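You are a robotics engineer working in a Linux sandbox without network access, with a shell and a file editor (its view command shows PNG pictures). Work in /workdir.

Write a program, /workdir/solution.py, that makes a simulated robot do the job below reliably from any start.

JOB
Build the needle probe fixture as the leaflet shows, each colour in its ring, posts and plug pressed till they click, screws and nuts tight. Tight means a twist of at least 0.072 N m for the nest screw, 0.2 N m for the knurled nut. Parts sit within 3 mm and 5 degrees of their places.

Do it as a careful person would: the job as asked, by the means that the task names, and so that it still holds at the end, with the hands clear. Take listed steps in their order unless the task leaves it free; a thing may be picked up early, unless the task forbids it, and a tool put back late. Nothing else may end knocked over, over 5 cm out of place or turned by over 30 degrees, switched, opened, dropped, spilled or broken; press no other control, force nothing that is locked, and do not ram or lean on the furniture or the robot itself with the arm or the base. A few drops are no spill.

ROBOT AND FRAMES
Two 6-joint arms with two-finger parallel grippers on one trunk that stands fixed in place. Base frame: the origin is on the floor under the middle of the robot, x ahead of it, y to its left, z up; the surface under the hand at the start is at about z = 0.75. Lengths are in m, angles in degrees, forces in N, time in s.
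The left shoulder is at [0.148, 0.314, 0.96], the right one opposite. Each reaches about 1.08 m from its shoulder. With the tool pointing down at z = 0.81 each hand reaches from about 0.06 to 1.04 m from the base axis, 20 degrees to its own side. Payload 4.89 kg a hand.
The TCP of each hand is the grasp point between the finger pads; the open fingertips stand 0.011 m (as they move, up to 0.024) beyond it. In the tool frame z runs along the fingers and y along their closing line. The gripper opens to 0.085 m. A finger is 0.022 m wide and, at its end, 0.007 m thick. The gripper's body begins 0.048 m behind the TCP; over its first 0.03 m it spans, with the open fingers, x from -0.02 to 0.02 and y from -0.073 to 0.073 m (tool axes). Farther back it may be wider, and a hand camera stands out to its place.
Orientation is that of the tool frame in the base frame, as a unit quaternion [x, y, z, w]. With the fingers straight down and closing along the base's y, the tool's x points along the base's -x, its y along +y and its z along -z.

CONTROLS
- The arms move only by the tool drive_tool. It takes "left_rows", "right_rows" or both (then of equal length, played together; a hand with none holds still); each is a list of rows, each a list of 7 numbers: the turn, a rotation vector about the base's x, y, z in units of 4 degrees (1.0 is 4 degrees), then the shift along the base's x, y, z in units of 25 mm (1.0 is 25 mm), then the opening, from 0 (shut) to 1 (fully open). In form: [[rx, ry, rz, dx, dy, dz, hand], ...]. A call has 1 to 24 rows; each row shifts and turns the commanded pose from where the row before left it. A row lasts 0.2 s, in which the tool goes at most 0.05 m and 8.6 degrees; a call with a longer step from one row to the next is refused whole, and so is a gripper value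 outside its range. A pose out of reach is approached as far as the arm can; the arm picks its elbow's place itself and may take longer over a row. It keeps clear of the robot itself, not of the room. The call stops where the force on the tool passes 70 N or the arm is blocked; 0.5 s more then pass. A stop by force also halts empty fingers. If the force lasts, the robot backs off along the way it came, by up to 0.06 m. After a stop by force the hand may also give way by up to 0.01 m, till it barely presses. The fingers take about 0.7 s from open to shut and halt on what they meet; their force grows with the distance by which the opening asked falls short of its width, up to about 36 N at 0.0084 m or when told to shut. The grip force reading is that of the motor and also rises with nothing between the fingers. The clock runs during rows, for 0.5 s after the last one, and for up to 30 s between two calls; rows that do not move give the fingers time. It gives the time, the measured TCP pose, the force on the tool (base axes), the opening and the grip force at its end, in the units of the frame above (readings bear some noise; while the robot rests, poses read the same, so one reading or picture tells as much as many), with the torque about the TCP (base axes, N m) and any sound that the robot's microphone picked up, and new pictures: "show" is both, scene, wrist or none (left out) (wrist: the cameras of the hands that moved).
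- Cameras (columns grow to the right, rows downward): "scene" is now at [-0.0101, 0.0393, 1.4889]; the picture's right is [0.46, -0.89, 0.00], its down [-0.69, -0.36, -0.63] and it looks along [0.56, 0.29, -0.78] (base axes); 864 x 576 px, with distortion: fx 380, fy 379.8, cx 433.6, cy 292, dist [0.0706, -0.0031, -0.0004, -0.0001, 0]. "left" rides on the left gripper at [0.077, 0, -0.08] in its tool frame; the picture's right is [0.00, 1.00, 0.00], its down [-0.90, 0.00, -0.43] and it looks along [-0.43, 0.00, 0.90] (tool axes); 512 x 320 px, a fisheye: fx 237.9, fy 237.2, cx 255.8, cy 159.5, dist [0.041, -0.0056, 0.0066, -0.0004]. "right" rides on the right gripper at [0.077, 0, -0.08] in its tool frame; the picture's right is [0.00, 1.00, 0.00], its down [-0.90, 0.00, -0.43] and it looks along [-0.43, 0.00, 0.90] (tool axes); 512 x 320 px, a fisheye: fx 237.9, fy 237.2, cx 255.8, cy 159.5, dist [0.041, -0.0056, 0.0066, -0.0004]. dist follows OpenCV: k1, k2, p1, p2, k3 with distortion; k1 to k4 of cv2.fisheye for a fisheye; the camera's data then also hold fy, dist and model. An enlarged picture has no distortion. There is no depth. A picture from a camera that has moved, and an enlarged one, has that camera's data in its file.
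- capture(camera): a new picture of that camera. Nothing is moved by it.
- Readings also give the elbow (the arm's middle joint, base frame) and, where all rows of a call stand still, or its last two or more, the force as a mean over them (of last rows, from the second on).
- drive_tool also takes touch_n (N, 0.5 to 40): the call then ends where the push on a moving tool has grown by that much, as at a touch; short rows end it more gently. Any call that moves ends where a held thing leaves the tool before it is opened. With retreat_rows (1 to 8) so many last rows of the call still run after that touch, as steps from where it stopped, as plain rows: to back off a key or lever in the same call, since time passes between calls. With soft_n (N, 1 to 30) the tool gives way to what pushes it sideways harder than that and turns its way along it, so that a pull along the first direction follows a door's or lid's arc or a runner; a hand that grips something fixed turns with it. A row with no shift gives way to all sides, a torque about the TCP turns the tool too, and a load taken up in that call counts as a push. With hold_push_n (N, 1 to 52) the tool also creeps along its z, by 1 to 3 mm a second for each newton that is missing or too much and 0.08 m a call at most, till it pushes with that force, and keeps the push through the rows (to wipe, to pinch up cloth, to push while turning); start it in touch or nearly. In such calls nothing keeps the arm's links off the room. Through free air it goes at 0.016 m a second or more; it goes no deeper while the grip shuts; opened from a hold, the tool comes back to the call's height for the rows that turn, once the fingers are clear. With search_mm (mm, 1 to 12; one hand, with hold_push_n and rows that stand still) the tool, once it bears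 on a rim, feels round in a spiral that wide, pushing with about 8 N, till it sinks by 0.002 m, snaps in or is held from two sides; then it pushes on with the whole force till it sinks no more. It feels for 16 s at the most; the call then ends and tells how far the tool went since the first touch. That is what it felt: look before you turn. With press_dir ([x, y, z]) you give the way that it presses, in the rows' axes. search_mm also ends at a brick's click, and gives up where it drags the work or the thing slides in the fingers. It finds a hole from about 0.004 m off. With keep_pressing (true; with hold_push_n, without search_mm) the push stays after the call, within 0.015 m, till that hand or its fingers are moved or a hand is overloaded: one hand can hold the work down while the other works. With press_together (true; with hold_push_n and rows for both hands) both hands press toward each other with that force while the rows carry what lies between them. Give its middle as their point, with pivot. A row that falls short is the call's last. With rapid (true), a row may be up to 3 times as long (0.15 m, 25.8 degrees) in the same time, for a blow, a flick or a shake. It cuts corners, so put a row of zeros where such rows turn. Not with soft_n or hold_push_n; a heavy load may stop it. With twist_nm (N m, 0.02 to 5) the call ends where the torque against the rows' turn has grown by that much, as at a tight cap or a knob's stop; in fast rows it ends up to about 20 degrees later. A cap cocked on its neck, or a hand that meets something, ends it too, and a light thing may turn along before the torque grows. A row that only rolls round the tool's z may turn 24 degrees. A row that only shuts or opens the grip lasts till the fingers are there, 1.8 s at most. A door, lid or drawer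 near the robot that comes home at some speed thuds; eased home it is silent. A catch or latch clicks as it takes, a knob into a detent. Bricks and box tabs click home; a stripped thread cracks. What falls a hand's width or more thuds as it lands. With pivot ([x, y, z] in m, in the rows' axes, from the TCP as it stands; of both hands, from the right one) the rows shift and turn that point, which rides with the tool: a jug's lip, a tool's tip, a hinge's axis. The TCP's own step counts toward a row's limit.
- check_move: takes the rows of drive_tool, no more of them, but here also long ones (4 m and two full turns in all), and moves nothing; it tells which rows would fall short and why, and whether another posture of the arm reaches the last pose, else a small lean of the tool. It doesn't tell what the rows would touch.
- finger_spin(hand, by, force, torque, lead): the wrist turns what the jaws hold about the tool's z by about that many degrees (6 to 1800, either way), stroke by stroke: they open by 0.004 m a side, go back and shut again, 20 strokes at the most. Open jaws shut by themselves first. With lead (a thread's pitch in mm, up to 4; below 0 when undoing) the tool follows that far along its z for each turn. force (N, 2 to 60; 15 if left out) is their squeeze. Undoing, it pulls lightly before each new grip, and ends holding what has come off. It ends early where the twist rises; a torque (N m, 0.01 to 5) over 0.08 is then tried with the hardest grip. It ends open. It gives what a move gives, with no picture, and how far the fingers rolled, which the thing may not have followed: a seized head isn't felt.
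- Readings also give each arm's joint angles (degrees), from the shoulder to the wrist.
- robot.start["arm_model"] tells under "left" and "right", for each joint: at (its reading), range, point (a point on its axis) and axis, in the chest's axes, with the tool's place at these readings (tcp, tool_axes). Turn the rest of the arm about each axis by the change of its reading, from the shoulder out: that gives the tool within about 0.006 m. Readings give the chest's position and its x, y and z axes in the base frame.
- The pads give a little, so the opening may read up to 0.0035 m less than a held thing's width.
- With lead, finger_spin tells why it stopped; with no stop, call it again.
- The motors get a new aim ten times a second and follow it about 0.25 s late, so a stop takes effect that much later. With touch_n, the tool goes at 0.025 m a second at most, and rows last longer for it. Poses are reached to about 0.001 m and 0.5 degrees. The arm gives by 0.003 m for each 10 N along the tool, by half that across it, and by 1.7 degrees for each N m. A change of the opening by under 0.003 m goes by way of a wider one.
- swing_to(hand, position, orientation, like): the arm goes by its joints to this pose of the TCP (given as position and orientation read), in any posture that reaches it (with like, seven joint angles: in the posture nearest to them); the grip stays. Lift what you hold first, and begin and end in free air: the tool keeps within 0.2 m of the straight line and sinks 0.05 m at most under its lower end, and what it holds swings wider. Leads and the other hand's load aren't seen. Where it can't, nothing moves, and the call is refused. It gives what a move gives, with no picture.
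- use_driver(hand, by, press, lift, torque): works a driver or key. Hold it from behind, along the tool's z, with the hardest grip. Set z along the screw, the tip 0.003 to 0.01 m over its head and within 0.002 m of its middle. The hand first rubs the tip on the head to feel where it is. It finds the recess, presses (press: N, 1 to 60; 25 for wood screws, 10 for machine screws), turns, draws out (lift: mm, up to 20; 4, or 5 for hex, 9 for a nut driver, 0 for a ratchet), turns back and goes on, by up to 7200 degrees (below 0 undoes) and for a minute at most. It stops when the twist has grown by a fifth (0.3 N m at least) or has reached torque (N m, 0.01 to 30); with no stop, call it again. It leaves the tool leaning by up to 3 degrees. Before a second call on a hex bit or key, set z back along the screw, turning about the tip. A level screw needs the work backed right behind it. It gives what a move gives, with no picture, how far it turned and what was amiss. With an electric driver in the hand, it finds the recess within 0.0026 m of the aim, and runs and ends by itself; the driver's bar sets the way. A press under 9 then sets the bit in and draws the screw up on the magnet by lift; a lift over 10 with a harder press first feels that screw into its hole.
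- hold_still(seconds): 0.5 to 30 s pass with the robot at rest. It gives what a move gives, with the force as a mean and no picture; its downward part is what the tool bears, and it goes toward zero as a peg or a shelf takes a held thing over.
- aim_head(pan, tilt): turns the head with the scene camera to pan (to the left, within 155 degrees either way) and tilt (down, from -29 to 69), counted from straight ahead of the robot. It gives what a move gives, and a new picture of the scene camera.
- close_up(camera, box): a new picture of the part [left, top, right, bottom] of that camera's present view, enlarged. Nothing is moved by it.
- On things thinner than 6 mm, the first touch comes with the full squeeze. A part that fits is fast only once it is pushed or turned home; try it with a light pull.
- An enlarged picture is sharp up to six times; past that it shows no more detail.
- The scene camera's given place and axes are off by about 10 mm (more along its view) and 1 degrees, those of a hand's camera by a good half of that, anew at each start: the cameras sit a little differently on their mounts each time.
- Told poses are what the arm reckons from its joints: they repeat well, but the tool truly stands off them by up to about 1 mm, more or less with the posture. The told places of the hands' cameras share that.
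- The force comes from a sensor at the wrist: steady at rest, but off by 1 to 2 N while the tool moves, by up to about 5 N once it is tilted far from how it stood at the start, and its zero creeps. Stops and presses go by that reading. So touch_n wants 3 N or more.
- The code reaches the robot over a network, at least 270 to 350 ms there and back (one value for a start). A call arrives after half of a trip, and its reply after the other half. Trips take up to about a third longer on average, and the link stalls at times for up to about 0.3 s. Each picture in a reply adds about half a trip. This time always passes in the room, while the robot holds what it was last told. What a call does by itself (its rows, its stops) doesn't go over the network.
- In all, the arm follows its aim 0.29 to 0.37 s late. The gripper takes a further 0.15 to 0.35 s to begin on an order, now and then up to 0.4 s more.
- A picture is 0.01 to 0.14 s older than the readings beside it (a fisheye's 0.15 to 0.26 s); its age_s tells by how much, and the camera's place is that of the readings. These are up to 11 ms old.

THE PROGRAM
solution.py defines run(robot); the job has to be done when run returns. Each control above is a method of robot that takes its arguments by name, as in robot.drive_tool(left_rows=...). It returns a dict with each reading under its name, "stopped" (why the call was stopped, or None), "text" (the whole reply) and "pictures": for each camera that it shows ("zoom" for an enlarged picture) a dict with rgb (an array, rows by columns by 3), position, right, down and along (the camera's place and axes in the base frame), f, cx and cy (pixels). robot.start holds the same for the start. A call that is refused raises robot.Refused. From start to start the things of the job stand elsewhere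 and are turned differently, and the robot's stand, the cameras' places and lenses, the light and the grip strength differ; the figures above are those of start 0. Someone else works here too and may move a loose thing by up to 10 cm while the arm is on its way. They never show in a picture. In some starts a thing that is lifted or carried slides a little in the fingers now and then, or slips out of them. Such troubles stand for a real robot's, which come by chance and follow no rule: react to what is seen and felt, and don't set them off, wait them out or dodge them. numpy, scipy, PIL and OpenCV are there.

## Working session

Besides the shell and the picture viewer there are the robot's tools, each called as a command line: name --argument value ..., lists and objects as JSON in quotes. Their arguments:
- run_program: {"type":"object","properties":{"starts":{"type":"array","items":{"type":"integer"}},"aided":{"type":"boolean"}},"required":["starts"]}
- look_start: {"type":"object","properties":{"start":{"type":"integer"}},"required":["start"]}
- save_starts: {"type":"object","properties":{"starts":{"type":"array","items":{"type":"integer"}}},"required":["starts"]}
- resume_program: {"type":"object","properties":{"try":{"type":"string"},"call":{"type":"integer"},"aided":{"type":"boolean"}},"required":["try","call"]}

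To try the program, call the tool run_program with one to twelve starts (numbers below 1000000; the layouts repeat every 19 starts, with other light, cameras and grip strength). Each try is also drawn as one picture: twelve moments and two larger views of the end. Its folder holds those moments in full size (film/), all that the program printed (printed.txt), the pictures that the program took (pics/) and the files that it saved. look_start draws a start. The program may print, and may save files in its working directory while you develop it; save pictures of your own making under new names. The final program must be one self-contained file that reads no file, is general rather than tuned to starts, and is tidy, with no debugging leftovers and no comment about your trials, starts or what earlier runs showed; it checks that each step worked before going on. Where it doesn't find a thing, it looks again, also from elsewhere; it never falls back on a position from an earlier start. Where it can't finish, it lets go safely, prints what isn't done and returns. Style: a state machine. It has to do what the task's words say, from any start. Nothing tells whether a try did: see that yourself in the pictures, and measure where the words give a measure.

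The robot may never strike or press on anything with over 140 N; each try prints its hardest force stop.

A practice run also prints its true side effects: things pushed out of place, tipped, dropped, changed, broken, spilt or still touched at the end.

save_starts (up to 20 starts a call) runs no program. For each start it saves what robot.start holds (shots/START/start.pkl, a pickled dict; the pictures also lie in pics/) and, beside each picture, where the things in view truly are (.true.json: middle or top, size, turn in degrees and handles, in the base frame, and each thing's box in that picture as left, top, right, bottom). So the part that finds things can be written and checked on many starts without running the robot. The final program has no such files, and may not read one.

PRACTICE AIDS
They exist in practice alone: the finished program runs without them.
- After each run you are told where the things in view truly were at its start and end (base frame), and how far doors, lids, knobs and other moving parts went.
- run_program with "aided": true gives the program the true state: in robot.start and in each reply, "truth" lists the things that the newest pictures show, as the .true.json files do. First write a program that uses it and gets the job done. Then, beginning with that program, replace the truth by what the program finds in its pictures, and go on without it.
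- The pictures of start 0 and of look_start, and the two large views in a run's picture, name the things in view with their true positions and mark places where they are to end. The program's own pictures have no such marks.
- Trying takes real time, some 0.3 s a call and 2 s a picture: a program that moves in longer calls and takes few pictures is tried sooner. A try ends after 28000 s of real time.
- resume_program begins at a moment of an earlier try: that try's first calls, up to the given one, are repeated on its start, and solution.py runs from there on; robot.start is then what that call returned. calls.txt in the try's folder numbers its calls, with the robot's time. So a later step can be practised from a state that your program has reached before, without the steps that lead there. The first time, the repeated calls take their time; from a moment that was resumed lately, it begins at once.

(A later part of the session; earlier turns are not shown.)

```bash
cd /workdir; cat src/d_vision.py src/e_arm.py
```

```text
# ---------------------------------------------------------------- vision

Sighting = namedtuple("Sighting", "quality pose")
STANDING = (5, 5, 0, 0, 0, 8)
FREE = (10, 10, 10, 15, 15, 15)
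FALLEN = (5, 5, 1.5, 8, 8, 10)
STEADY = (1, 0.5, 0.15, 0.5, 1, 0.5)
SUNK = (0.15, 0.5, 5, 0.5, 1, 0.5)
SWUNG = (4, 0.5, 5, 1, 12, 1)
IN_PLACE = (0.4, 0.4, 3, 1, 1, 1)
EDGE_BINS = 8
CELL = 4.0
WOOD = np.array([1.135, 1.0, 0.845])


def ramp(value, zero, one):
    return np.clip((value - zero) / (one - zero), 0, 1)


def colour_maps(rgb):
    """How well each pixel fits each named colour, from 0 to 1."""
    smooth = cv2.GaussianBlur(rgb.astype(np.float32) / 255, (0, 0), 0.8)
    hue, strength, value = cv2.split(cv2.cvtColor(smooth, cv2.COLOR_RGB2HSV))

    def tint(middle, spread, weak, strong):
        near = ramp(np.abs(wrap(hue - middle)), spread + 6, spread)
        return near * ramp(strength, weak, strong) * ramp(value, 0.12, 0.22)

    warmth = (smooth[..., 0] - smooth[..., 2]) / (value + 0.05)
    steel = ramp(warmth, 0.22, 0.08) * ramp(strength * value, 0.42, 0.32)
    return {"red": tint(357, 14, 0.3, 0.5), "orange": tint(26, 9, 0.48, 0.62),
            "brass": np.maximum(tint(47, 12, 0.38, 0.52), tint(66, 20, 0.14, 0.24)),
            "yellow": tint(53, 9, 0.42, 0.58),
            "green": tint(135, 30, 0.25, 0.4), "blue": tint(220, 15, 0.35, 0.55),
            "black": ramp(value, 0.5, 0.36) * ramp(strength * value, 0.2, 0.12),
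            "steel": steel, "pale": steel * ramp(value, 0.3, 0.42),
            "white": np.maximum(steel, ramp(strength, 0.3, 0.18)) * ramp(value, 0.33, 0.46),
            "wood": tint(42, 20, 0.0, 0.2) * ramp(strength, 0.66, 0.56) * ramp(value, 0.3, 0.4)
                    + ramp(smooth[..., :2].min(2), 0.96, 0.99)}


def white_balance(pictures):
    """Gains for red, green and blue that take out the colour cast; most of what is seen is the table's wood."""
    pixels = np.vstack([picture.rgb[::8, ::8].reshape(-1, 3) for picture in pictures]) + 1.0
    gains = WOOD / np.median(pixels / pixels[:, 1:2], axis=0)
    return np.clip(gains / gains.min(), 1, 1.25)


def edge_strength(across, along):
    """From 0 to 1, given the squared colour slopes across and along a supposed edge."""
    return across / (across + 40.0) * (across / (across + along + 1e-6)) ** 3


class Picture:
    """An enlarged picture from the hand's camera."""

    def __init__(self, data, gripper, mount_error, gains):
        self.rgb = np.asarray(data["rgb"], np.uint8)
        self.size = np.array(self.rgb.shape[1::-1])
        self.focal, self.centre = data["f"], np.array([data["cx"], data["cy"]])
        self.told = told_camera(data)
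        self.gripper = gripper
        self.correct(mount_error)
        self.balance(gains)

    def balance(self, gains):
        self.colours = colour_maps(np.minimum(self.rgb * gains, 255))

    def correct(self, mount_error):
        self.camera = self.told @ mount_error
        self.eye = self.camera[:3, 3]

    def project(self, points):
        local = (points - self.eye) @ self.camera[:3, :3]
        return local[..., :2] / np.maximum(local[..., 2:], 1.0) * self.focal + self.centre

    def scale(self, point):
        """Pixels to the mm."""
        return self.focal / max((point - self.eye) @ self.camera[:3, 2], 50.0)

    def contains(self, pixels):
        return ((pixels > 2) & (pixels < self.size - 3)).all(-1)

    def cells(self, pixels):
        whole = np.clip(np.rint(pixels), 0, self.size - 1).astype(int)
        return whole[..., 1], whole[..., 0]

    def shows(self, points, screens=(), grow=-0.1):
        """Which points are in the picture and behind neither the gripper nor a (shape, pose)."""
        seen = self.contains(self.project(points))
        for shape, frame in (self.gripper, *screens):
            back = inverse(frame)
            seen[seen] = ~shape.hides(apply(back, points[seen]), apply(back, self.eye), grow)
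        return seen

    def colour_at(self, name, points, outside=0.0):
        pixels = self.project(points)
        return np.where(self.contains(pixels), self.colours[name][self.cells(pixels)], outside)

    def slope(self, blur):
        return self.slope_at(round(2 * np.log2(max(blur / 0.7, 1))))

    @lru_cache(maxsize=12)
    def slope_at(self, level):
        blur = 0.7 * 2 ** (level / 2)
        smooth = cv2.GaussianBlur(self.rgb.astype(np.float32), (0, 0), blur)
        gain = np.hypot(blur, 1.0) / np.hypot(0.7, 1.0) / 8
        return [cv2.Sobel(smooth, -1, dx, 1 - dx, scale=gain) for dx in (1, 0)]

    @lru_cache(maxsize=2)
    def edge_map(self, slack):
        """Edge strength by direction, spread over so many pixels."""
        dx, dy = self.slope(slack / 3)
        xx, xy, yy = (dx * dx).sum(2), (dx * dy).sum(2), (dy * dy).sum(2)
        disc = cv2.getStructuringElement(cv2.MORPH_ELLIPSE, (2 * slack - 1,) * 2)
        maps = []
        for c, s, _ in compass(2 * EDGE_BINS)[:EDGE_BINS].tolist():
            across = np.maximum(c * c * xx + 2 * c * s * xy + s * s * yy, 0)
            spread = cv2.dilate(edge_strength(across / 3, (xx + yy - across) / 3), disc)
            maps.append(cv2.GaussianBlur(spread, (0, 0), slack / 2))
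        return np.array(maps)

    def outline(self, shape, frame):
        """The shape's edges as points in the base frame, their pixels and their normals there."""
        points, tangents = shape.outline(apply(inverse(frame), self.eye))
        world = apply(frame, points)
        pixels = self.project(world)
        along = unit(self.project(apply(frame, points + 0.1 * tangents)) - pixels)
        return world, pixels, along[:, ::-1] * (-1, 1)

    def find_edges(self, pixels, normals, doubt):
        """For each pixel, how far along its normal the picture has an edge, and how surely."""
        pitch = max(0.5, doubt / 4)
        offsets = np.arange(-12, 13) * pitch
        grid = (pixels[:, None] + normals[:, None] * offsets[:, None]).astype(np.float32)
        dx, dy = (cv2.remap(part, grid, None, cv2.INTER_LINEAR) for part in self.slope(doubt / 3))
        nx, ny = normals[:, 0, None, None], normals[:, 1, None, None]
        across, along = ((dx * nx + dy * ny) ** 2).sum(2), ((dy * nx - dx * ny) ** 2).sum(2)
        size = np.sqrt(across)
        before, here, after = size[:, :-2], size[:, 1:-1], size[:, 2:]
        peak = (here >= before) & (here > after)
        bend = np.minimum(before - 2 * here + after, -1e-6)
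        offsets = offsets[1:-1] + peak * pitch * (before - after) / (2 * bend)
        sure = peak * edge_strength(across, along)[:, 1:-1] * np.exp(-0.5 * (offsets / doubt) ** 2)
        share = sure ** 2 * here
        return (share * offsets).sum(1) / (share.sum(1) + 1e-9), sure.max(1)

    def match(self, kind, frame, doubt, screens=()):
        """Visible edge points, the ways in which they'd move to the picture's edges, how far, how surely."""
        world, pixels, normals = self.outline(kind.shape, frame)
        seen = self.shows(world, screens)
        if not seen.any():
            return np.zeros((0, 3)), np.zeros((0, 3)), np.zeros(0), np.zeros(0)
        world, pixels, normals = world[seen], pixels[seen], normals[seen]
        offsets, sure = self.find_edges(pixels, normals, max(1.0, doubt * self.scale(kind.centre(frame))))
        inward = -(normals * (pixels - self.centre)).sum(1) / self.focal
        ways = np.c_[normals, inward] @ self.camera[:3, :3].T
        return world, ways, offsets * ((world - self.eye) @ self.camera[:3, 2]) / self.focal, sure


def told_camera(data):
    axes = Rotation.from_matrix(np.c_[data["right"], data["down"], data["along"]]).as_matrix()
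    return pose(1000 * np.asarray(data["position"]), axes)


def fit(pictures, kind, guess, freedom, doubt, screens=(), axes=np.eye(3)):
    """Draws a pose onto the pictures' edges.

    'freedom' is how far the guess may be off along and about the axes; 'doubt' is how far
    from the outline the edges are sought at first.
    """
    centre = kind.centre(guess)
    spread = np.kron(np.eye(2), axes) * np.array(freedom, float)
    change, frame = np.zeros(6), guess
    for reach in np.geomspace(doubt, 0.15, 12):
        normal, pull = np.eye(6), -change
        for picture in pictures:
            world, ways, gaps, sure = picture.match(kind, frame, reach, screens)
            rows = np.c_[ways, np.radians(np.cross(world - kind.centre(frame), ways))] @ spread
            weights = sure * (3000.0 if kind.flat else 500.0) / max(len(sure), 30)
            normal = normal + rows.T @ (rows * weights[:, None])
            pull = pull + rows.T @ (gaps * weights)
        change = change + np.linalg.solve(normal, pull)
        move = spread @ change
        frame = shifted(turned(guess, move[3:], centre), move[:3])
    return frame


def edge_quality(picture, kind, frame, screens=(), share=0.7):
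    """From 0 to 1: how well the picture has the kind's edges at this pose; 'share' of them should be in view."""
    sure = picture.match(kind, frame, 0.3, screens)[3]
    return float(sure.sum() / max(len(sure), share * len(picture.outline(kind.shape, frame)[0])))


def colour_quality(picture, kind, frame, screens):
    """From 0 to 1: how well the picture has the kind's colours at this pose."""
    spots = apply(frame, kind.shape.spots)
    seen = picture.shows(spots, screens)
    fits = np.array([picture.colour_at(name, spot) for name, spot in zip(kind.shape.colours, spots)])
    return float(ramp(fits[seen].sum() / max(seen.sum(), 1), 0.15, 0.7))


def quality(picture, kind, frame, screens=()):
    return edge_quality(picture, kind, frame, screens) * colour_quality(picture, kind, frame, screens)


def coloured_places(picture, kind, attitude, places):
    """The places at which the kind's colours fit in that attitude, and how well."""
    spots = apply(attitude, kind.shape.spots)
    missed = np.zeros(len(places))
    for name, spot in zip(kind.shape.colours, spots):
        missed = missed + 1 - picture.colour_at(name, places + spot, outside=0.5)
        keep = missed < 0.5 * len(spots)
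        places, missed = places[keep], missed[keep]
    return places, 1 - missed / len(spots)


def likely_places(picture, kind, attitude, places):
    """A finer grid round those places at which the kind's main colour is about, and the scale there."""
    anchors = places + apply(attitude, kind.anchor)
    pixels = picture.project(anchors)
    inside = picture.contains(pixels)
    if not inside.any():
        return places[inside], 1.0
    scale = picture.scale(anchors[inside].mean(0))
    window = np.ones((1 + 2 * round((CELL / 2 + min(kind.radius / 6, 12)) * scale),) * 2, np.uint8)
    about = cv2.dilate(picture.colours[kind.shape.colours[0]], window)[picture.cells(pixels)] > 0.5
    parts = round(CELL / kind.grid)
    finer = [(x, y, 0) for x, y in product(((np.arange(parts) + 0.5) / parts - 0.5) * CELL, repeat=2)]
    return (places[inside & about, None] + finer).reshape(-1, 3), scale


def edge_scores(picture, edges, outline, places, count):
    """The mean edge strength at so many of an outline's points, if it is moved by each of the places."""
    world, _, normals = (part[np.linspace(0, len(part) - 1, count).astype(int)] for part in outline)
    bins = np.rint(np.arctan2(normals[:, 1], normals[:, 0]) / np.pi * EDGE_BINS).astype(int) % EDGE_BINS
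    pixels = picture.project(places[:, None] + world)
    return np.where(picture.contains(pixels), edges[(bins, *picture.cells(pixels))], 0.2).mean(1)


def guesses(picture, kind, attitudes, places):
    """Rough sightings from trying each of some equally high attitudes at each place."""
    places, scale = likely_places(picture, kind, attitudes[0], places)
    found = []
    for attitude in attitudes if len(places) else ():
        fitting, colour = coloured_places(picture, kind, attitude, places)
        edges = picture.edge_map(max(1, round(kind.grid * scale * 0.7)))
        tiles = np.floor(fitting[:, :2] / max(25, kind.radius)) @ (1, 1000)
        for tile in np.unique(tiles):
            here = np.flatnonzero(tiles == tile)
            middle = fitting[here].mean(0)
            outline = picture.outline(kind.shape, shifted(attitude, middle))
            for count in (14, 70):
                scores = edge_scores(picture, edges, outline, fitting[here] - middle, count) * (0.5 + colour[here])
                here = here[np.argsort(-scores)[:20]]
            found.append(Sighting(scores.max(), shifted(attitude, fitting[here[0]])))
    return found


def best_first(sightings):
    return sorted(sightings, key=lambda sighting: -sighting.quality)


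def detect(picture, kind, places, screens=(), fallen=False):
    """Sightings of a kind that stands, or if fallen also lies, near one of the places; best first."""
    found = []
    for axes in kind.rests * fallen or [np.eye(3)]:
        tried = []
        for guess in best_first(guesses(picture, kind, kind.attitudes(axes), places)):
            spots = apply(guess.pose, kind.shape.spots)
            known = any(np.abs(spots - other).max() < 3 * kind.grid + kind.radius / 10 for other in tried)
            if known or picture.shows(spots, screens).mean() < 0.3:
                continue
            tried.append(spots)
            freedom = FREE if kind.flat else STANDING if tilt_of(guess.pose) < 1 else FALLEN
            found.append(sight(picture, kind, guess.pose, freedom, kind.grid, screens))
            if len(tried) == 4:
                break
    return best_first(found)


def sight(picture, kind, guess, freedom, doubt, screens):
    frame = fit([picture], kind, guess, freedom, doubt, screens)
    return Sighting(quality(picture, kind, frame, screens), frame)


def borrowed(picture, kind, frame, screens):
    """The share of an outline that runs along the edges of the other things."""
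    world, pixels, normals = picture.outline(kind.shape, frame)
    scale, shared = picture.scale(kind.centre(frame)), np.zeros(len(world), bool)
    for screen in screens:
        _, other_pixels, other_normals = picture.outline(*screen)
        gaps = (other_pixels - pixels[:, None]) / scale
        shared |= ((np.linalg.norm(gaps, axis=2) < 2.5) & (np.abs((gaps * normals[:, None]).sum(2)) < 0.7)
                   & (np.abs(normals @ other_normals.T) > 0.95)).any(1)
    return float((shared & picture.shows(world, screens)).mean())


def confirm(pictures, kind, frame, screens):
    """A sighting as judged from all of the pictures that should show it; it counts less if only one does."""
    spots = apply(frame, kind.shape.spots)
    witnesses = [picture for picture in pictures if picture.shows(spots, screens).mean() > 0.6]

    def judged(guess):
        marks = [quality(picture, kind, guess, screens) - borrowed(picture, kind, guess, screens) / 2
                 for picture in witnesses]
        return Sighting(sum(marks) / max(len(marks), 1.4), guess)

    if len(witnesses) < 2:
        return judged(frame)
    level, free = (judged(fit(witnesses, kind, frame, freedom, 2, screens)) for freedom in (STANDING, FREE))
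    return level if tilt_of(level.pose) < 1 and level.quality > free.quality - 0.05 else free


def recognise(picture, kind, frame, screens):
    """The best sighting of a thing that should be about where it was."""
    freedom = FREE if kind.flat else STANDING
    return best_first(sight(picture, kind, shifted(frame, offset), freedom, 1.2 * kind.grid, screens)
                      for offset in (np.zeros(3), *(2.5 * compass(6))))[0]


def find_in_hand(picture, kind, expected, tool):
    """The best sighting of a held part, which may have sunk or swung between the pads."""
    across, pads = tool[:3, 1], apply(tool, (0, 0, 18))
    axes = np.c_[unit(np.cross(across, UP)), across, UP]

    def best(freedom, angles, shifts):
        starts = (shifted(turned(expected, across * angle, pads), axes @ (x, 0, z))
                  for angle, (x, z) in product(angles, shifts))
        frames = (fit([picture], kind, start, freedom, 1.6, axes=axes) for start in starts)
        return best_first(Sighting(edge_quality(picture, kind, frame), frame) for frame in frames)[0]

    found = [best(STEADY, [0], [(0, 0)]),
             best(SUNK, [0], [(0, -z) for z in (2, 5, 8, 11)]),
             best(SWUNG, (0, -12, 12, -24, 24), ((0, 0), (0, -4), (0, -8), (-4, -2), (4, -2)))]
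    DEV.say('    held', *[x for s in found for x in (s.quality, off(inverse(tool) @ s.pose, inverse(tool) @ expected)[[0, 1, 2, 4]])])  #dev
    return found[np.argmax([sighting.quality for sighting in found] - np.array([0, 0.03, 0.09]))]


def grid_around(point, radius, height):
    offsets = np.arange(-radius, radius + 1, CELL)
    return np.array([(point[0] + x, point[1] + y, height) for x, y in product(offsets, offsets)])


def calibrate(pictures, frames, plate_height):
    """The camera's mounting error and the base's pose, from the base as fitted in each picture."""
    marks = BASE.shape.points[::5]
    targets = [picture.project(apply(frame, marks)) for picture, frame in zip(pictures, frames)]

    def unpack(values):
        return (pose(values[:3], turn(values[3:6])),
                pose((values[6], values[7], plate_height - PLATE), yaw=values[8]))

    def misses(values):
        mount_error, base = unpack(values)
        for picture in pictures:
            picture.correct(mount_error)
        return np.concatenate([(picture.project(apply(base, marks)) - target).ravel()
                               for picture, target in zip(pictures, targets)] + [values[3:6]])

    start = np.r_[np.zeros(6), frames[0][:2, 3], yaw_of(frames[0])]
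    result = least_squares(misses, start, loss="soft_l1")
    return (*unpack(result.x), float(np.abs(misses(result.x)).mean()))


# ---------------------------------------------------------------- the arm

SHOULDER = np.array([60.0, 420.0, 960.0])
SIDE_OFFSET, WRIST_OFFSET, HAND_LENGTH, LONGEST_SPAN = 134.0, 100.0, 242.0, 800.0
CLEAR_HEIGHT = TABLE + 92
WIDE_OPEN = 85.0
HAND_CORNERS = np.vstack([corners_of(*box) for box in hand_shape(12).boxes])


class Dropped(Exception):
    """The held part has left the fingers."""


class Blocked(Exception):
    """A move through free air did not get to its end."""


def arm_posture(tool):
    """For a tool pose: the arm's bearing, the span of its long links and the height of their end."""
    wrist = tool[:3, 3] - HAND_LENGTH * tool[:3, 2] - SHOULDER
    bearing = np.arctan2(wrist[1], wrist[0]) + np.arcsin(min(SIDE_OFFSET / np.hypot(*wrist[:2]), 1))
    ahead = np.array([np.cos(bearing), np.sin(bearing), 0])
    joint = wrist - WRIST_OFFSET * unit(np.cross(tool[:3, 2], np.cross(UP, ahead)))
    return np.degrees(bearing), np.hypot(joint @ ahead, joint[2]), joint[2] + SHOULDER[2]


def heading(tool):
    """The tool's roll, counted as the wrist has to turn for it, and its lean as a rotation vector."""
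    lean, bearing = swing(-UP, tool[:3, 2]), arm_posture(tool)[0]
    return bearing + wrap(yaw_of(turn(-lean) @ tool[:3, :3] @ FINGERS_DOWN) - bearing), lean


def raised(tool, load=()):
    """The pose over this one at which the hand and its load are above all on the table."""
    lowest = apply(tool, np.vstack([HAND_CORNERS, *load]))[:, 2].min()
    return shifted(tool, UP * max(CLEAR_HEIGHT - lowest, 0))


def strain(tool):
    """How awkward a tool pose is for the arm; infinite if it is out of reach."""
    (bearing, _, height), (roll, lean) = arm_posture(tool), heading(tool)
    span = arm_posture(shifted(tool, UP * (CLEAR_HEIGHT - TABLE)))[1]
    if not 200 < span < LONGEST_SPAN or abs(roll - bearing) > 160 or height < TABLE + 145 or tilt_of(tool) < 118:
        return np.inf
    return abs(roll) / 90 + np.linalg.norm(lean) / 15 + 3 * ramp(span, LONGEST_SPAN - 25, LONGEST_SPAN)


def is_near(tool, other):
    return level_gap(tool[:, 3], other[:, 3]) < 45 and np.linalg.norm(rotvec_of(tool[:3, :3] @ other[:3, :3].T)) < 35


def path(start, end, step):
    """Poses from one to the other, a row apart."""
    (roll, lean), (end_roll, end_lean) = heading(start), heading(end)
    shift, angle = end[:3, 3] - start[:3, 3], abs(end_roll - roll) + np.linalg.norm(end_lean - lean)
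    count = int(max(np.linalg.norm(shift) / step, angle / 8.3)) + 1
    return [pose(start[:3, 3] + part * shift,
                 turn(lean + part * (end_lean - lean)) @ turn(UP * (roll + part * (end_roll - roll))) @ FINGERS_DOWN)
            for part in np.arange(1, count + 1) / count]


class Arm:
    """The left arm. 'tool' is its measured pose and 'aim' the commanded one."""

    def __init__(self, robot):
        self.robot = robot
        self.load, self.load_width, self.clicked = (), None, False
        self.read(robot.start)
        self.aim, self.opening = self.tool, self.width
        self.lens = robot.start["pictures"]["left"]
        self.mount = inverse(self.tool) @ told_camera(self.lens)
        self.mount_error, self.gains = np.eye(4), np.ones(3)

    def read(self, reply):
        self.tool = pose(1000 * np.array(reply["left_position"]),
                         Rotation.from_quat(reply["left_orientation"]).as_matrix())
        self.width = 1000 * reply["left_width"]
        self.stop = reply["stopped"] or ""
        self.clicked |= "heard: snap" in reply["text"]
        DEV.reply(self, reply)  #dev
        if self.stop or "out of reach" in reply["text"]:
            self.aim = self.tool
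        if self.load_width and ("left the tool" in self.stop or self.width < self.load_width / 2):
            self.load, self.load_width = (), None
            raise Dropped

    def play(self, poses, openings=None, **options):
        """Runs through poses, one to a row; tells whether it was stopped on the way."""
        steps = list(zip(poses, openings or [self.opening] * len(poses)))
        for first in range(0, len(steps), 24):
            rows = []
            for target, self.opening in steps[first:first + 24]:
                rows.append([*rotvec_of(target[:3, :3] @ self.aim[:3, :3].T) / 4,
                             *(target[:3, 3] - self.aim[:3, 3]) / 25, min(self.opening / WIDE_OPEN, 1)])
                self.aim = target
            self.read(self.robot.drive_tool(left_rows=np.round(rows, 6).tolist(), **options))
            if self.stop:
                return True
        return False

    def move(self, *targets, step=40):
        """Moves through free air by way of the targets."""
        poses = [self.aim]
        for target in targets:
            poses += path(poses[-1], target, step)
        if self.play(poses[1:]) or np.linalg.norm(self.tool[:3, 3] - poses[-1][:3, 3]) > 6:
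            raise Blocked
        self.aim = self.tool

    def rise(self):
        if raised(self.aim, self.load)[2, 3] > self.aim[2, 3] + 3:
            self.move(raised(self.aim, self.load), step=12 if self.load_width else 20)

    def travel(self, target, lane):
        """Goes to the target, or over it if it is low; far moves and turns are made no farther out than the lane."""
        self.rise()
        ends = [self.aim, raised(target, self.load)]
        if not is_near(*ends):
            ends[1:1] = [shifted(end, (min(lane - end[0, 3], 0), 0, 0)) for end in ends]
        self.move(*(raised(stage, self.load) for leg in zip(ends, ends[1:]) for stage in path(*leg, 38)), step=49)

    def lower(self, stages, force):
        """Goes straight down by stages of (height, step) till it meets this force; tells whether it did."""
        poses = [self.aim]
        for height, step in stages:
            if height < poses[-1][2, 3]:
                poses += path(poses[-1], shifted(poses[-1], UP * (height - poses[-1][2, 3])), step)
        return self.play(poses[1:], touch_n=force)

    def feel_for_hole(self):
        self.play([self.aim] * 3, hold_push_n=8, search_mm=4, press_dir=[0, 0, -1])
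        self.aim = self.tool

    def hold(self, corners):
        """Notes that a part with these corners (tool frame) is between the fingers."""
        self.load, self.load_width = corners, self.width

    def open_to(self, opening):
        self.load, self.load_width = (), None
        if abs(opening - self.opening) > 0.5:
            self.play([self.aim], [opening])

    def shut_on(self, width):
        """Shuts the fingers on a thing of this width; tells whether it is there."""
        if width > 20:
            self.open_to(width - 6)  # no farther yet: empty fingers reach down as they shut
        if self.width > width - 2.5:
            self.open_to(0)
        return abs(self.width - width) < 2.5

    def spin(self, **options):
        self.read(self.robot.finger_spin(hand="left", **options))
        self.aim, self.opening = self.tool, self.width

    def look(self, point, radius):
        """An enlarged picture of what lies within the radius of a point."""
        local = apply(inverse(self.tool @ self.mount @ self.mount_error), point)
        angle = np.arctan2(np.hypot(*local[:2]), local[2])
        outward = self.lens["f"] * angle * (1 + self.lens["dist"][0] * angle ** 2) * unit(local[:2])
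        size = np.array(self.lens["rgb"].shape[1::-1])
        half = int(np.clip(self.lens["f"] * np.arctan2(radius, np.linalg.norm(local)), 43, size[1] / 2))
        middle = np.clip(np.rint(outward + (self.lens["cx"], self.lens["cy"])), half, size - half).astype(int)
        reply = self.robot.close_up(camera="left", box=np.r_[middle - half, middle + half].tolist())
        DEV.picture(self, reply)  #dev
        return Picture(reply["pictures"]["zoom"], (finger_shape(self.width), self.tool), self.mount_error, self.gains)

    def outlook(self, point, roll, distance):
        """A tool pose from which the camera sees the point aslant, out of the glare and past the fingers."""
        axes = turn(UP * roll) @ turn((0, -12, 0)) @ FINGERS_DOWN
        sight = turn(UP * roll) @ turn((0, -27, 0)) @ -UP
        return pose(point - distance * sight - axes @ self.mount[:3, 3], axes)


def park_right_arm(robot):
    """Takes the right hand up and out of the way; tells whether it got there."""
    here = 1000 * np.array(robot.start["right_position"])
    for target in ((min(here[0], 500), here[1], 1100), (400, -520, 1100)):
        count = int(np.linalg.norm(target - here) / 45) + 1
        row = [0.0, 0.0, 0.0, *((target - here) / count / 25).tolist(), 1.0]
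        here = 1000 * np.array(robot.drive_tool(right_rows=[row] * count)["right_position"])
    return here[1] < -400
```

```bash
cd /workdir; cat src/f_bench.py
```

```text
# ---------------------------------------------------------------- the bench

Plan = namedtuple("Plan", "cost grip tool opening goal")
GRID = np.stack(np.meshgrid(np.arange(300, 1200, CELL), np.arange(-260, 1040, CELL), [0.0], indexing="ij"), -1)[:, :, 0]
WITHIN_REACH = np.linalg.norm(GRID[..., :2] - SHOULDER[:2], axis=-1) < 1080
UNSEEN, BARE, COVERED, CLUTTER = range(4)
FAINT, PLAIN = 0.28, 0.4
RELEASE_GAP = 5.0
HANDY = np.array([480.0, 380.0, TABLE])


def cells_of(points):
    index = np.rint((np.asarray(points)[..., :2] - GRID[0, 0, :2]) / CELL)
    return tuple(np.moveaxis(np.clip(index, 0, np.array(GRID.shape[:2]) - 1).astype(int), -1, 0))


def morph(mask, operation, across):
    return cv2.morphologyEx(mask.astype(np.uint8), operation, np.ones((int(across / CELL) | 1,) * 2)) > 0


class Thing:
    def __init__(self, kind, frame):
        self.kind, self.pose, self.loose = kind, frame, bool(kind.grips)

    def centre(self):
        return self.kind.centre(self.pose)

    def surface(self):
        return apply(self.pose, self.kind.surface)

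    def distance(self, points):
        return self.kind.shape.distance(apply(inverse(self.pose), points))


class Bench:
    """What is known to be where, and how the hand can get at it."""

    def __init__(self):
        self.table = TABLE
        self.things = []
        self.ground = np.full(GRID.shape[:2], UNSEEN)
        self.walls, self.walled_off = np.zeros((0, 3)), ~WITHIN_REACH
        self.failed_tools, self.missed_places, self.trails = [], [], defaultdict(list)

    def loose(self, kind):
        return [thing for thing in self.things if thing.kind is kind and thing.loose]

    def others(self, *but):
        return [thing for thing in self.things if thing not in but]

    def screens(self, *but):
        return [(thing.kind.shape, thing.pose) for thing in self.others(*but)]

    def forget(self, thing, place):
        """Takes a thing off the list, leaving a trail to the place where it may be."""
        self.things = self.others(thing)
        self.trails[thing.kind].append(place)

    def settled(self, kind, frame):
        """The pose, raised out of the table if it is in it."""
        return shifted(frame, UP * max(self.table - apply(frame, kind.surface)[:, 2].min(), 0))

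    def heights(self, *but):
        """For each cell of the table, the top of what is known to be there."""
        tops = np.full(GRID.shape[:2], self.table)
        for thing in self.others(*but):
            points = thing.surface()
            np.maximum.at(tops, cells_of(points), points[:, 2])
        return cv2.morphologyEx(tops, cv2.MORPH_CLOSE, np.ones((3, 3)))

    def note_ground(self, pictures):
        """Marks where the table is bare, and where it holds something that is no part of the kit.

        What was once seen bare stays so, as the hand's shadow can look like clutter.
        """
        cells = GRID + UP * self.table
        for picture in pictures:
            seen = picture.shows(cells, grow=2)
            self.ground[seen & (picture.colour_at("wood", cells) > 0.5)] = BARE
            odd = seen & (self.ground != BARE)
            self.ground[odd & (self.ground == UNSEEN)] = COVERED
            odd[odd] = picture.shows(cells[odd], self.screens(), grow=4)
            self.ground[odd] = CLUTTER

    def note_walls(self):
        """Takes whatever is large and stands behind bare table, as the leaflet does, for a wall."""
        bare = self.ground == BARE
        labels = cv2.connectedComponents(morph(bare, cv2.MORPH_CLOSE, 12).astype(np.uint8))[1]
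        bare &= labels == np.bincount(labels[bare], minlength=1).argmax()
        labels = cv2.connectedComponents(morph(~bare, cv2.MORPH_OPEN, 130).astype(np.uint8))[1]
        outer = np.isin(labels, np.r_[labels[-1], labels[:, 0], labels[:, -1]]) & (labels > 0)
        large = morph(outer, cv2.MORPH_DILATE, 20) & ~bare
        foot = large & ~morph(large, cv2.MORPH_ERODE, 12) & np.maximum.accumulate(bare, axis=0)
        self.walls = (GRID[foot][::2, None] + np.outer(self.table + np.arange(0, 330, 10), UP)).reshape(-1, 3)
        self.walled_off = self.walled_off | large

    def empty_slots(self):
        """Poses in the probe block at which no probe is known to be."""
        slots = [block.pose @ slot for block in self.things if block.kind is BLOCK for slot in BLOCK_SLOTS]
        return [slot for slot in slots
                if all(thing.distance(apply(slot, [UP * 43]))[0] > 0 for thing in self.things)]

    def is_free(self, kind, frame):
        """Whether a thing could be there, as nothing else is."""
        points = apply(frame, kind.surface[::3])
        overlaps = ((thing.distance(points) < (2 if thing.kind is kind else -1.5)).mean() for thing in self.things)
        return (points[:, 2].min() > self.table - 6 and self.walled_off[cells_of(points)].mean() < 0.5
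                and all(overlap < 0.15 for overlap in overlaps))

    def credit(self, kind, sighting):
        """A sighting's quality, less if it would hover or be sunk in something, or where the hand has missed."""
        points = apply(sighting.pose, kind.surface)
        gap = min(points[:, 2].min() - self.table, *(thing.distance(points).min() for thing in self.things))
        misses = sum(level_gap(place, kind.centre(sighting.pose)) < 10 for place in self.missed_places)
        return sighting.quality - (0 if kind.flat else 0.12 * ramp(abs(gap), 1.5, 3.5)) - 0.05 * misses

    def rank(self, kind, sighting):
        """A sighting's credit, and more with bare table round it."""
        ring = kind.centre(sighting.pose) + (kind.radius + 4) * compass(16)
        return self.credit(kind, sighting) + 0.2 * (self.ground[cells_of(ring)] == BARE).mean()

    def candidates(self, pictures, kind, fallen):
        """Sightings of a kind where nothing is known to be, likeliest first."""
        places, screens = GRID + self.heights()[..., None] * UP, self.screens()
        places = places[~self.walled_off & (fallen | (places[..., 2] < self.table + 1))]
        found = [sighting for picture in pictures for sighting in detect(picture, kind, places, screens, fallen)
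                 if sighting.quality > FAINT]
        if fallen:
            found = [confirm(pictures, kind, sighting.pose, screens) for sighting in found]
        found = [sighting for sighting in found if self.is_free(kind, sighting.pose)]
        found.sort(key=lambda sighting: -self.rank(kind, sighting))
        DEV.say('  cand', kind.name, [(round(float(s.quality), 2), *kind.centre(s.pose).round().astype(int).tolist(), round(tilt_of(s.pose))) for s in found[:8]])  #dev
        return found

    def discover(self, pictures, kind, count=1, fallen=False):
        """Adds up to so many further things of a kind that the pictures show."""
        for sighting in self.candidates(pictures, kind, fallen):
            plain = self.credit(kind, sighting) > (0.5 if kind.flat else PLAIN)
            if count and plain and self.is_free(kind, sighting.pose):
                self.things.append(Thing(kind, self.settled(kind, sighting.pose)))
                self.things[-1].quality = sighting.quality  #dev
                count -= 1

    def discover_probes(self, pictures):
        """Adds the probes that the pictures show in their block."""
        for slot in self.empty_slots():
            found = []
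            for picture, kind in product(pictures, PROBES.values()):
                if picture.colour_at(kind.shape.colours[0], apply(slot, kind.shape.spots)).mean() > 0.3:
                    frame = fit([picture], kind, slot, STANDING, 2, self.screens())
                    found.append((quality(picture, kind, frame, self.screens()), Thing(kind, frame)))
            best, thing = max(found, key=lambda option: option[0], default=(0, None))
            if best > FAINT:
                thing.quality = best  #dev
                self.things.append(thing)

    def lying_on(self, thing):
        """A loose thing that lies on this one, if any."""
        tops = self.heights(*self.others(thing))
        for other in self.others(thing):
            points = other.surface()
            over = tops[cells_of(points)] > self.table
            if other.loose and over.sum() > 20 and points[over, 2].min() > thing.pose[2, 3] + 3:
                return other
        return None

    def propped_up(self):
        """The largest loose flat thing that isn't flat on the table, and so may hide another."""
        propped = [thing for thing in self.things
                   if thing.loose and thing.kind.flat and thing.pose[2, 3] > self.table + 3]
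        return max(propped, key=lambda thing: thing.kind.radius, default=None)

    def revise(self, pictures):
        """Forgets the loose things that the pictures should show and don't, and finds the probes anew."""
        for thing in [thing for thing in self.things if thing.loose or thing.kind in (BLOCK, RACK)]:
            screens, spots = self.screens(thing), apply(thing.pose, thing.kind.shape.spots)
            witnesses = [picture for picture in pictures if picture.shows(spots, screens).mean() > 0.7
                         and picture.shows(apply(thing.pose, thing.kind.corners), grow=4).mean() > 0.8]
            if witnesses and all(recognise(picture, thing.kind, thing.pose, screens).quality < FAINT
                                 for picture in witnesses):
                DEV.say('  gone', thing.kind.name, loud=True)  #dev
                self.forget(thing, thing.centre())
        for kind in (BLOCK, RACK):
            if all(thing.kind is not kind for thing in self.things):
                self.discover(pictures, kind)
        self.discover_probes(pictures)

    def resting_places(self, thing):
        """Lists of poses at which to set a thing down: upright first, and then on its side."""
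        kind = thing.kind
        if kind in PROBES.values():
            yield self.empty_slots()
        else:
            yield self.spare_places(thing, kind.attitudes(np.eye(3), 45))
        if kind.rests:
            crosswise = [attitude for attitude in kind.attitudes(kind.rests[0], 90) if abs(attitude[1, 2]) > 0.5]
            yield self.spare_places(thing, crosswise)

    def resting_place(self, thing, grip):
        """Where to set down a thing that is held with this grip, or None."""
        for goals in self.resting_places(thing):
            frames = [frame for goal in goals for frame in thing.kind.alike(goal)]
            frame = self.best_hold(frames, grip, grip.width + RELEASE_GAP, self.solids(thing))[1]
            if frame is not None:
                return frame
        return None

    def spare_places(self, thing, attitudes):
        """For each attitude, a pose on the bare table with as much room round it as can be had."""
        taken = (self.ground != BARE) | (self.heights() > self.table)
        room = CELL * cv2.distanceTransform((~morph(taken, cv2.MORPH_OPEN, 8)).astype(np.uint8), cv2.DIST_L2, 5)
        places = GRID[::4, ::4].reshape(-1, 3) + UP * self.table
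        poses = []
        for attitude in attitudes:
            outline = apply(attitude, thing.kind.surface[::len(thing.kind.surface) // 100 + 1])
            least = room[cells_of(places[:, None] + outline)].min(1)
            best = np.argmax(np.minimum(least, 70) - np.linalg.norm(places - (thing.centre() + HANDY) / 2, axis=1) / 10)
            if least[best] > 12:
                poses.append(shifted(attitude, places[best]))
        return poses

    def crowding(self, tool, width, opening, solids):
        """How tight it is round the hand in this pose; infinite if it would touch something."""
        hand = hand_shape(opening)
        tool = tool @ pose((0, 0, max(fingertip(width) - fingertip(opening), 0)))

        def clearance(points, reach):
            near = points[np.abs(points[:, :2] - tool[:2, 3]).max(1) < reach]
            return hand.distance(apply(inverse(tool), near)).min(initial=99)

        reach = 110 + 3 * (180 - tilt_of(tool))
        gap = min(clearance(solids, reach), clearance(self.walls, reach) - 2)
        lowest = min(apply(tool, corners_of(*box))[:, 2].min() for box in hand.boxes)
        if gap < 0.3 or lowest < self.table + 0.6:
            return np.inf
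        clutter = GRID[self.ground == CLUTTER] + UP * self.table
        failures = sum(np.linalg.norm(failed[:3, 3] - tool[:3, 3]) < 12
                       and np.linalg.norm(rotvec_of(failed[:3, :3] @ tool[:3, :3].T)) < 40
                       for failed in self.failed_tools)
        return (12 / (1 + min(gap, 11)) - 1 + 8 * failures
                + 7 * ramp(clearance(clutter + UP * 14, reach), 6, -1)
                + 3 * ramp(clearance(clutter + UP * 35, reach), 6, -1))

    def best_hold(self, frames, grip, opening, solids):
        """The cost and the pose of the easiest of a part's poses to hold it in with this grip."""
        best = (np.inf, None)
        for cost, frame in sorted(((strain(frame @ grip.tool), frame) for frame in frames), key=lambda x: x[0]):
            if cost >= best[0] - 0.5:
                break
            cost += self.crowding(frame @ grip.tool, grip.width, opening, solids)
            best = min(best, (cost, frame), key=lambda option: option[0])
        return best

    def can_hold(self, thing, frame, grip):
        return self.best_hold([frame], grip, grip.width + RELEASE_GAP, self.solids(thing))[1] is not None

    def solids(self, *but):
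        return np.vstack([thing.surface() for thing in self.others(*but)])

    def plan(self, thing, goals):
        """The easiest way to take a thing and put it at one of the goals, or None."""
        kind, solids = thing.kind, self.solids(thing)
        goals = [frame for goal in goals for frame in kind.alike(goal)]
        best = Plan(np.inf, *[None] * 4)
        for grip, (spare, extra) in product(kind.grips, ((14, 0), (7, 2))):
            if grip.cost + extra >= best.cost - 1:
                continue
            taking, source = self.best_hold(kind.alike(thing.pose), grip, grip.width + spare, solids)
            cost = grip.cost + extra + taking
            if cost < best.cost:
                putting, goal = self.best_hold(goals, grip, grip.width + RELEASE_GAP, solids)
                if cost + putting < best.cost:
                    best = Plan(cost + putting, grip, source @ grip.tool, grip.width + spare, goal)
        return best if best.grip else None
```

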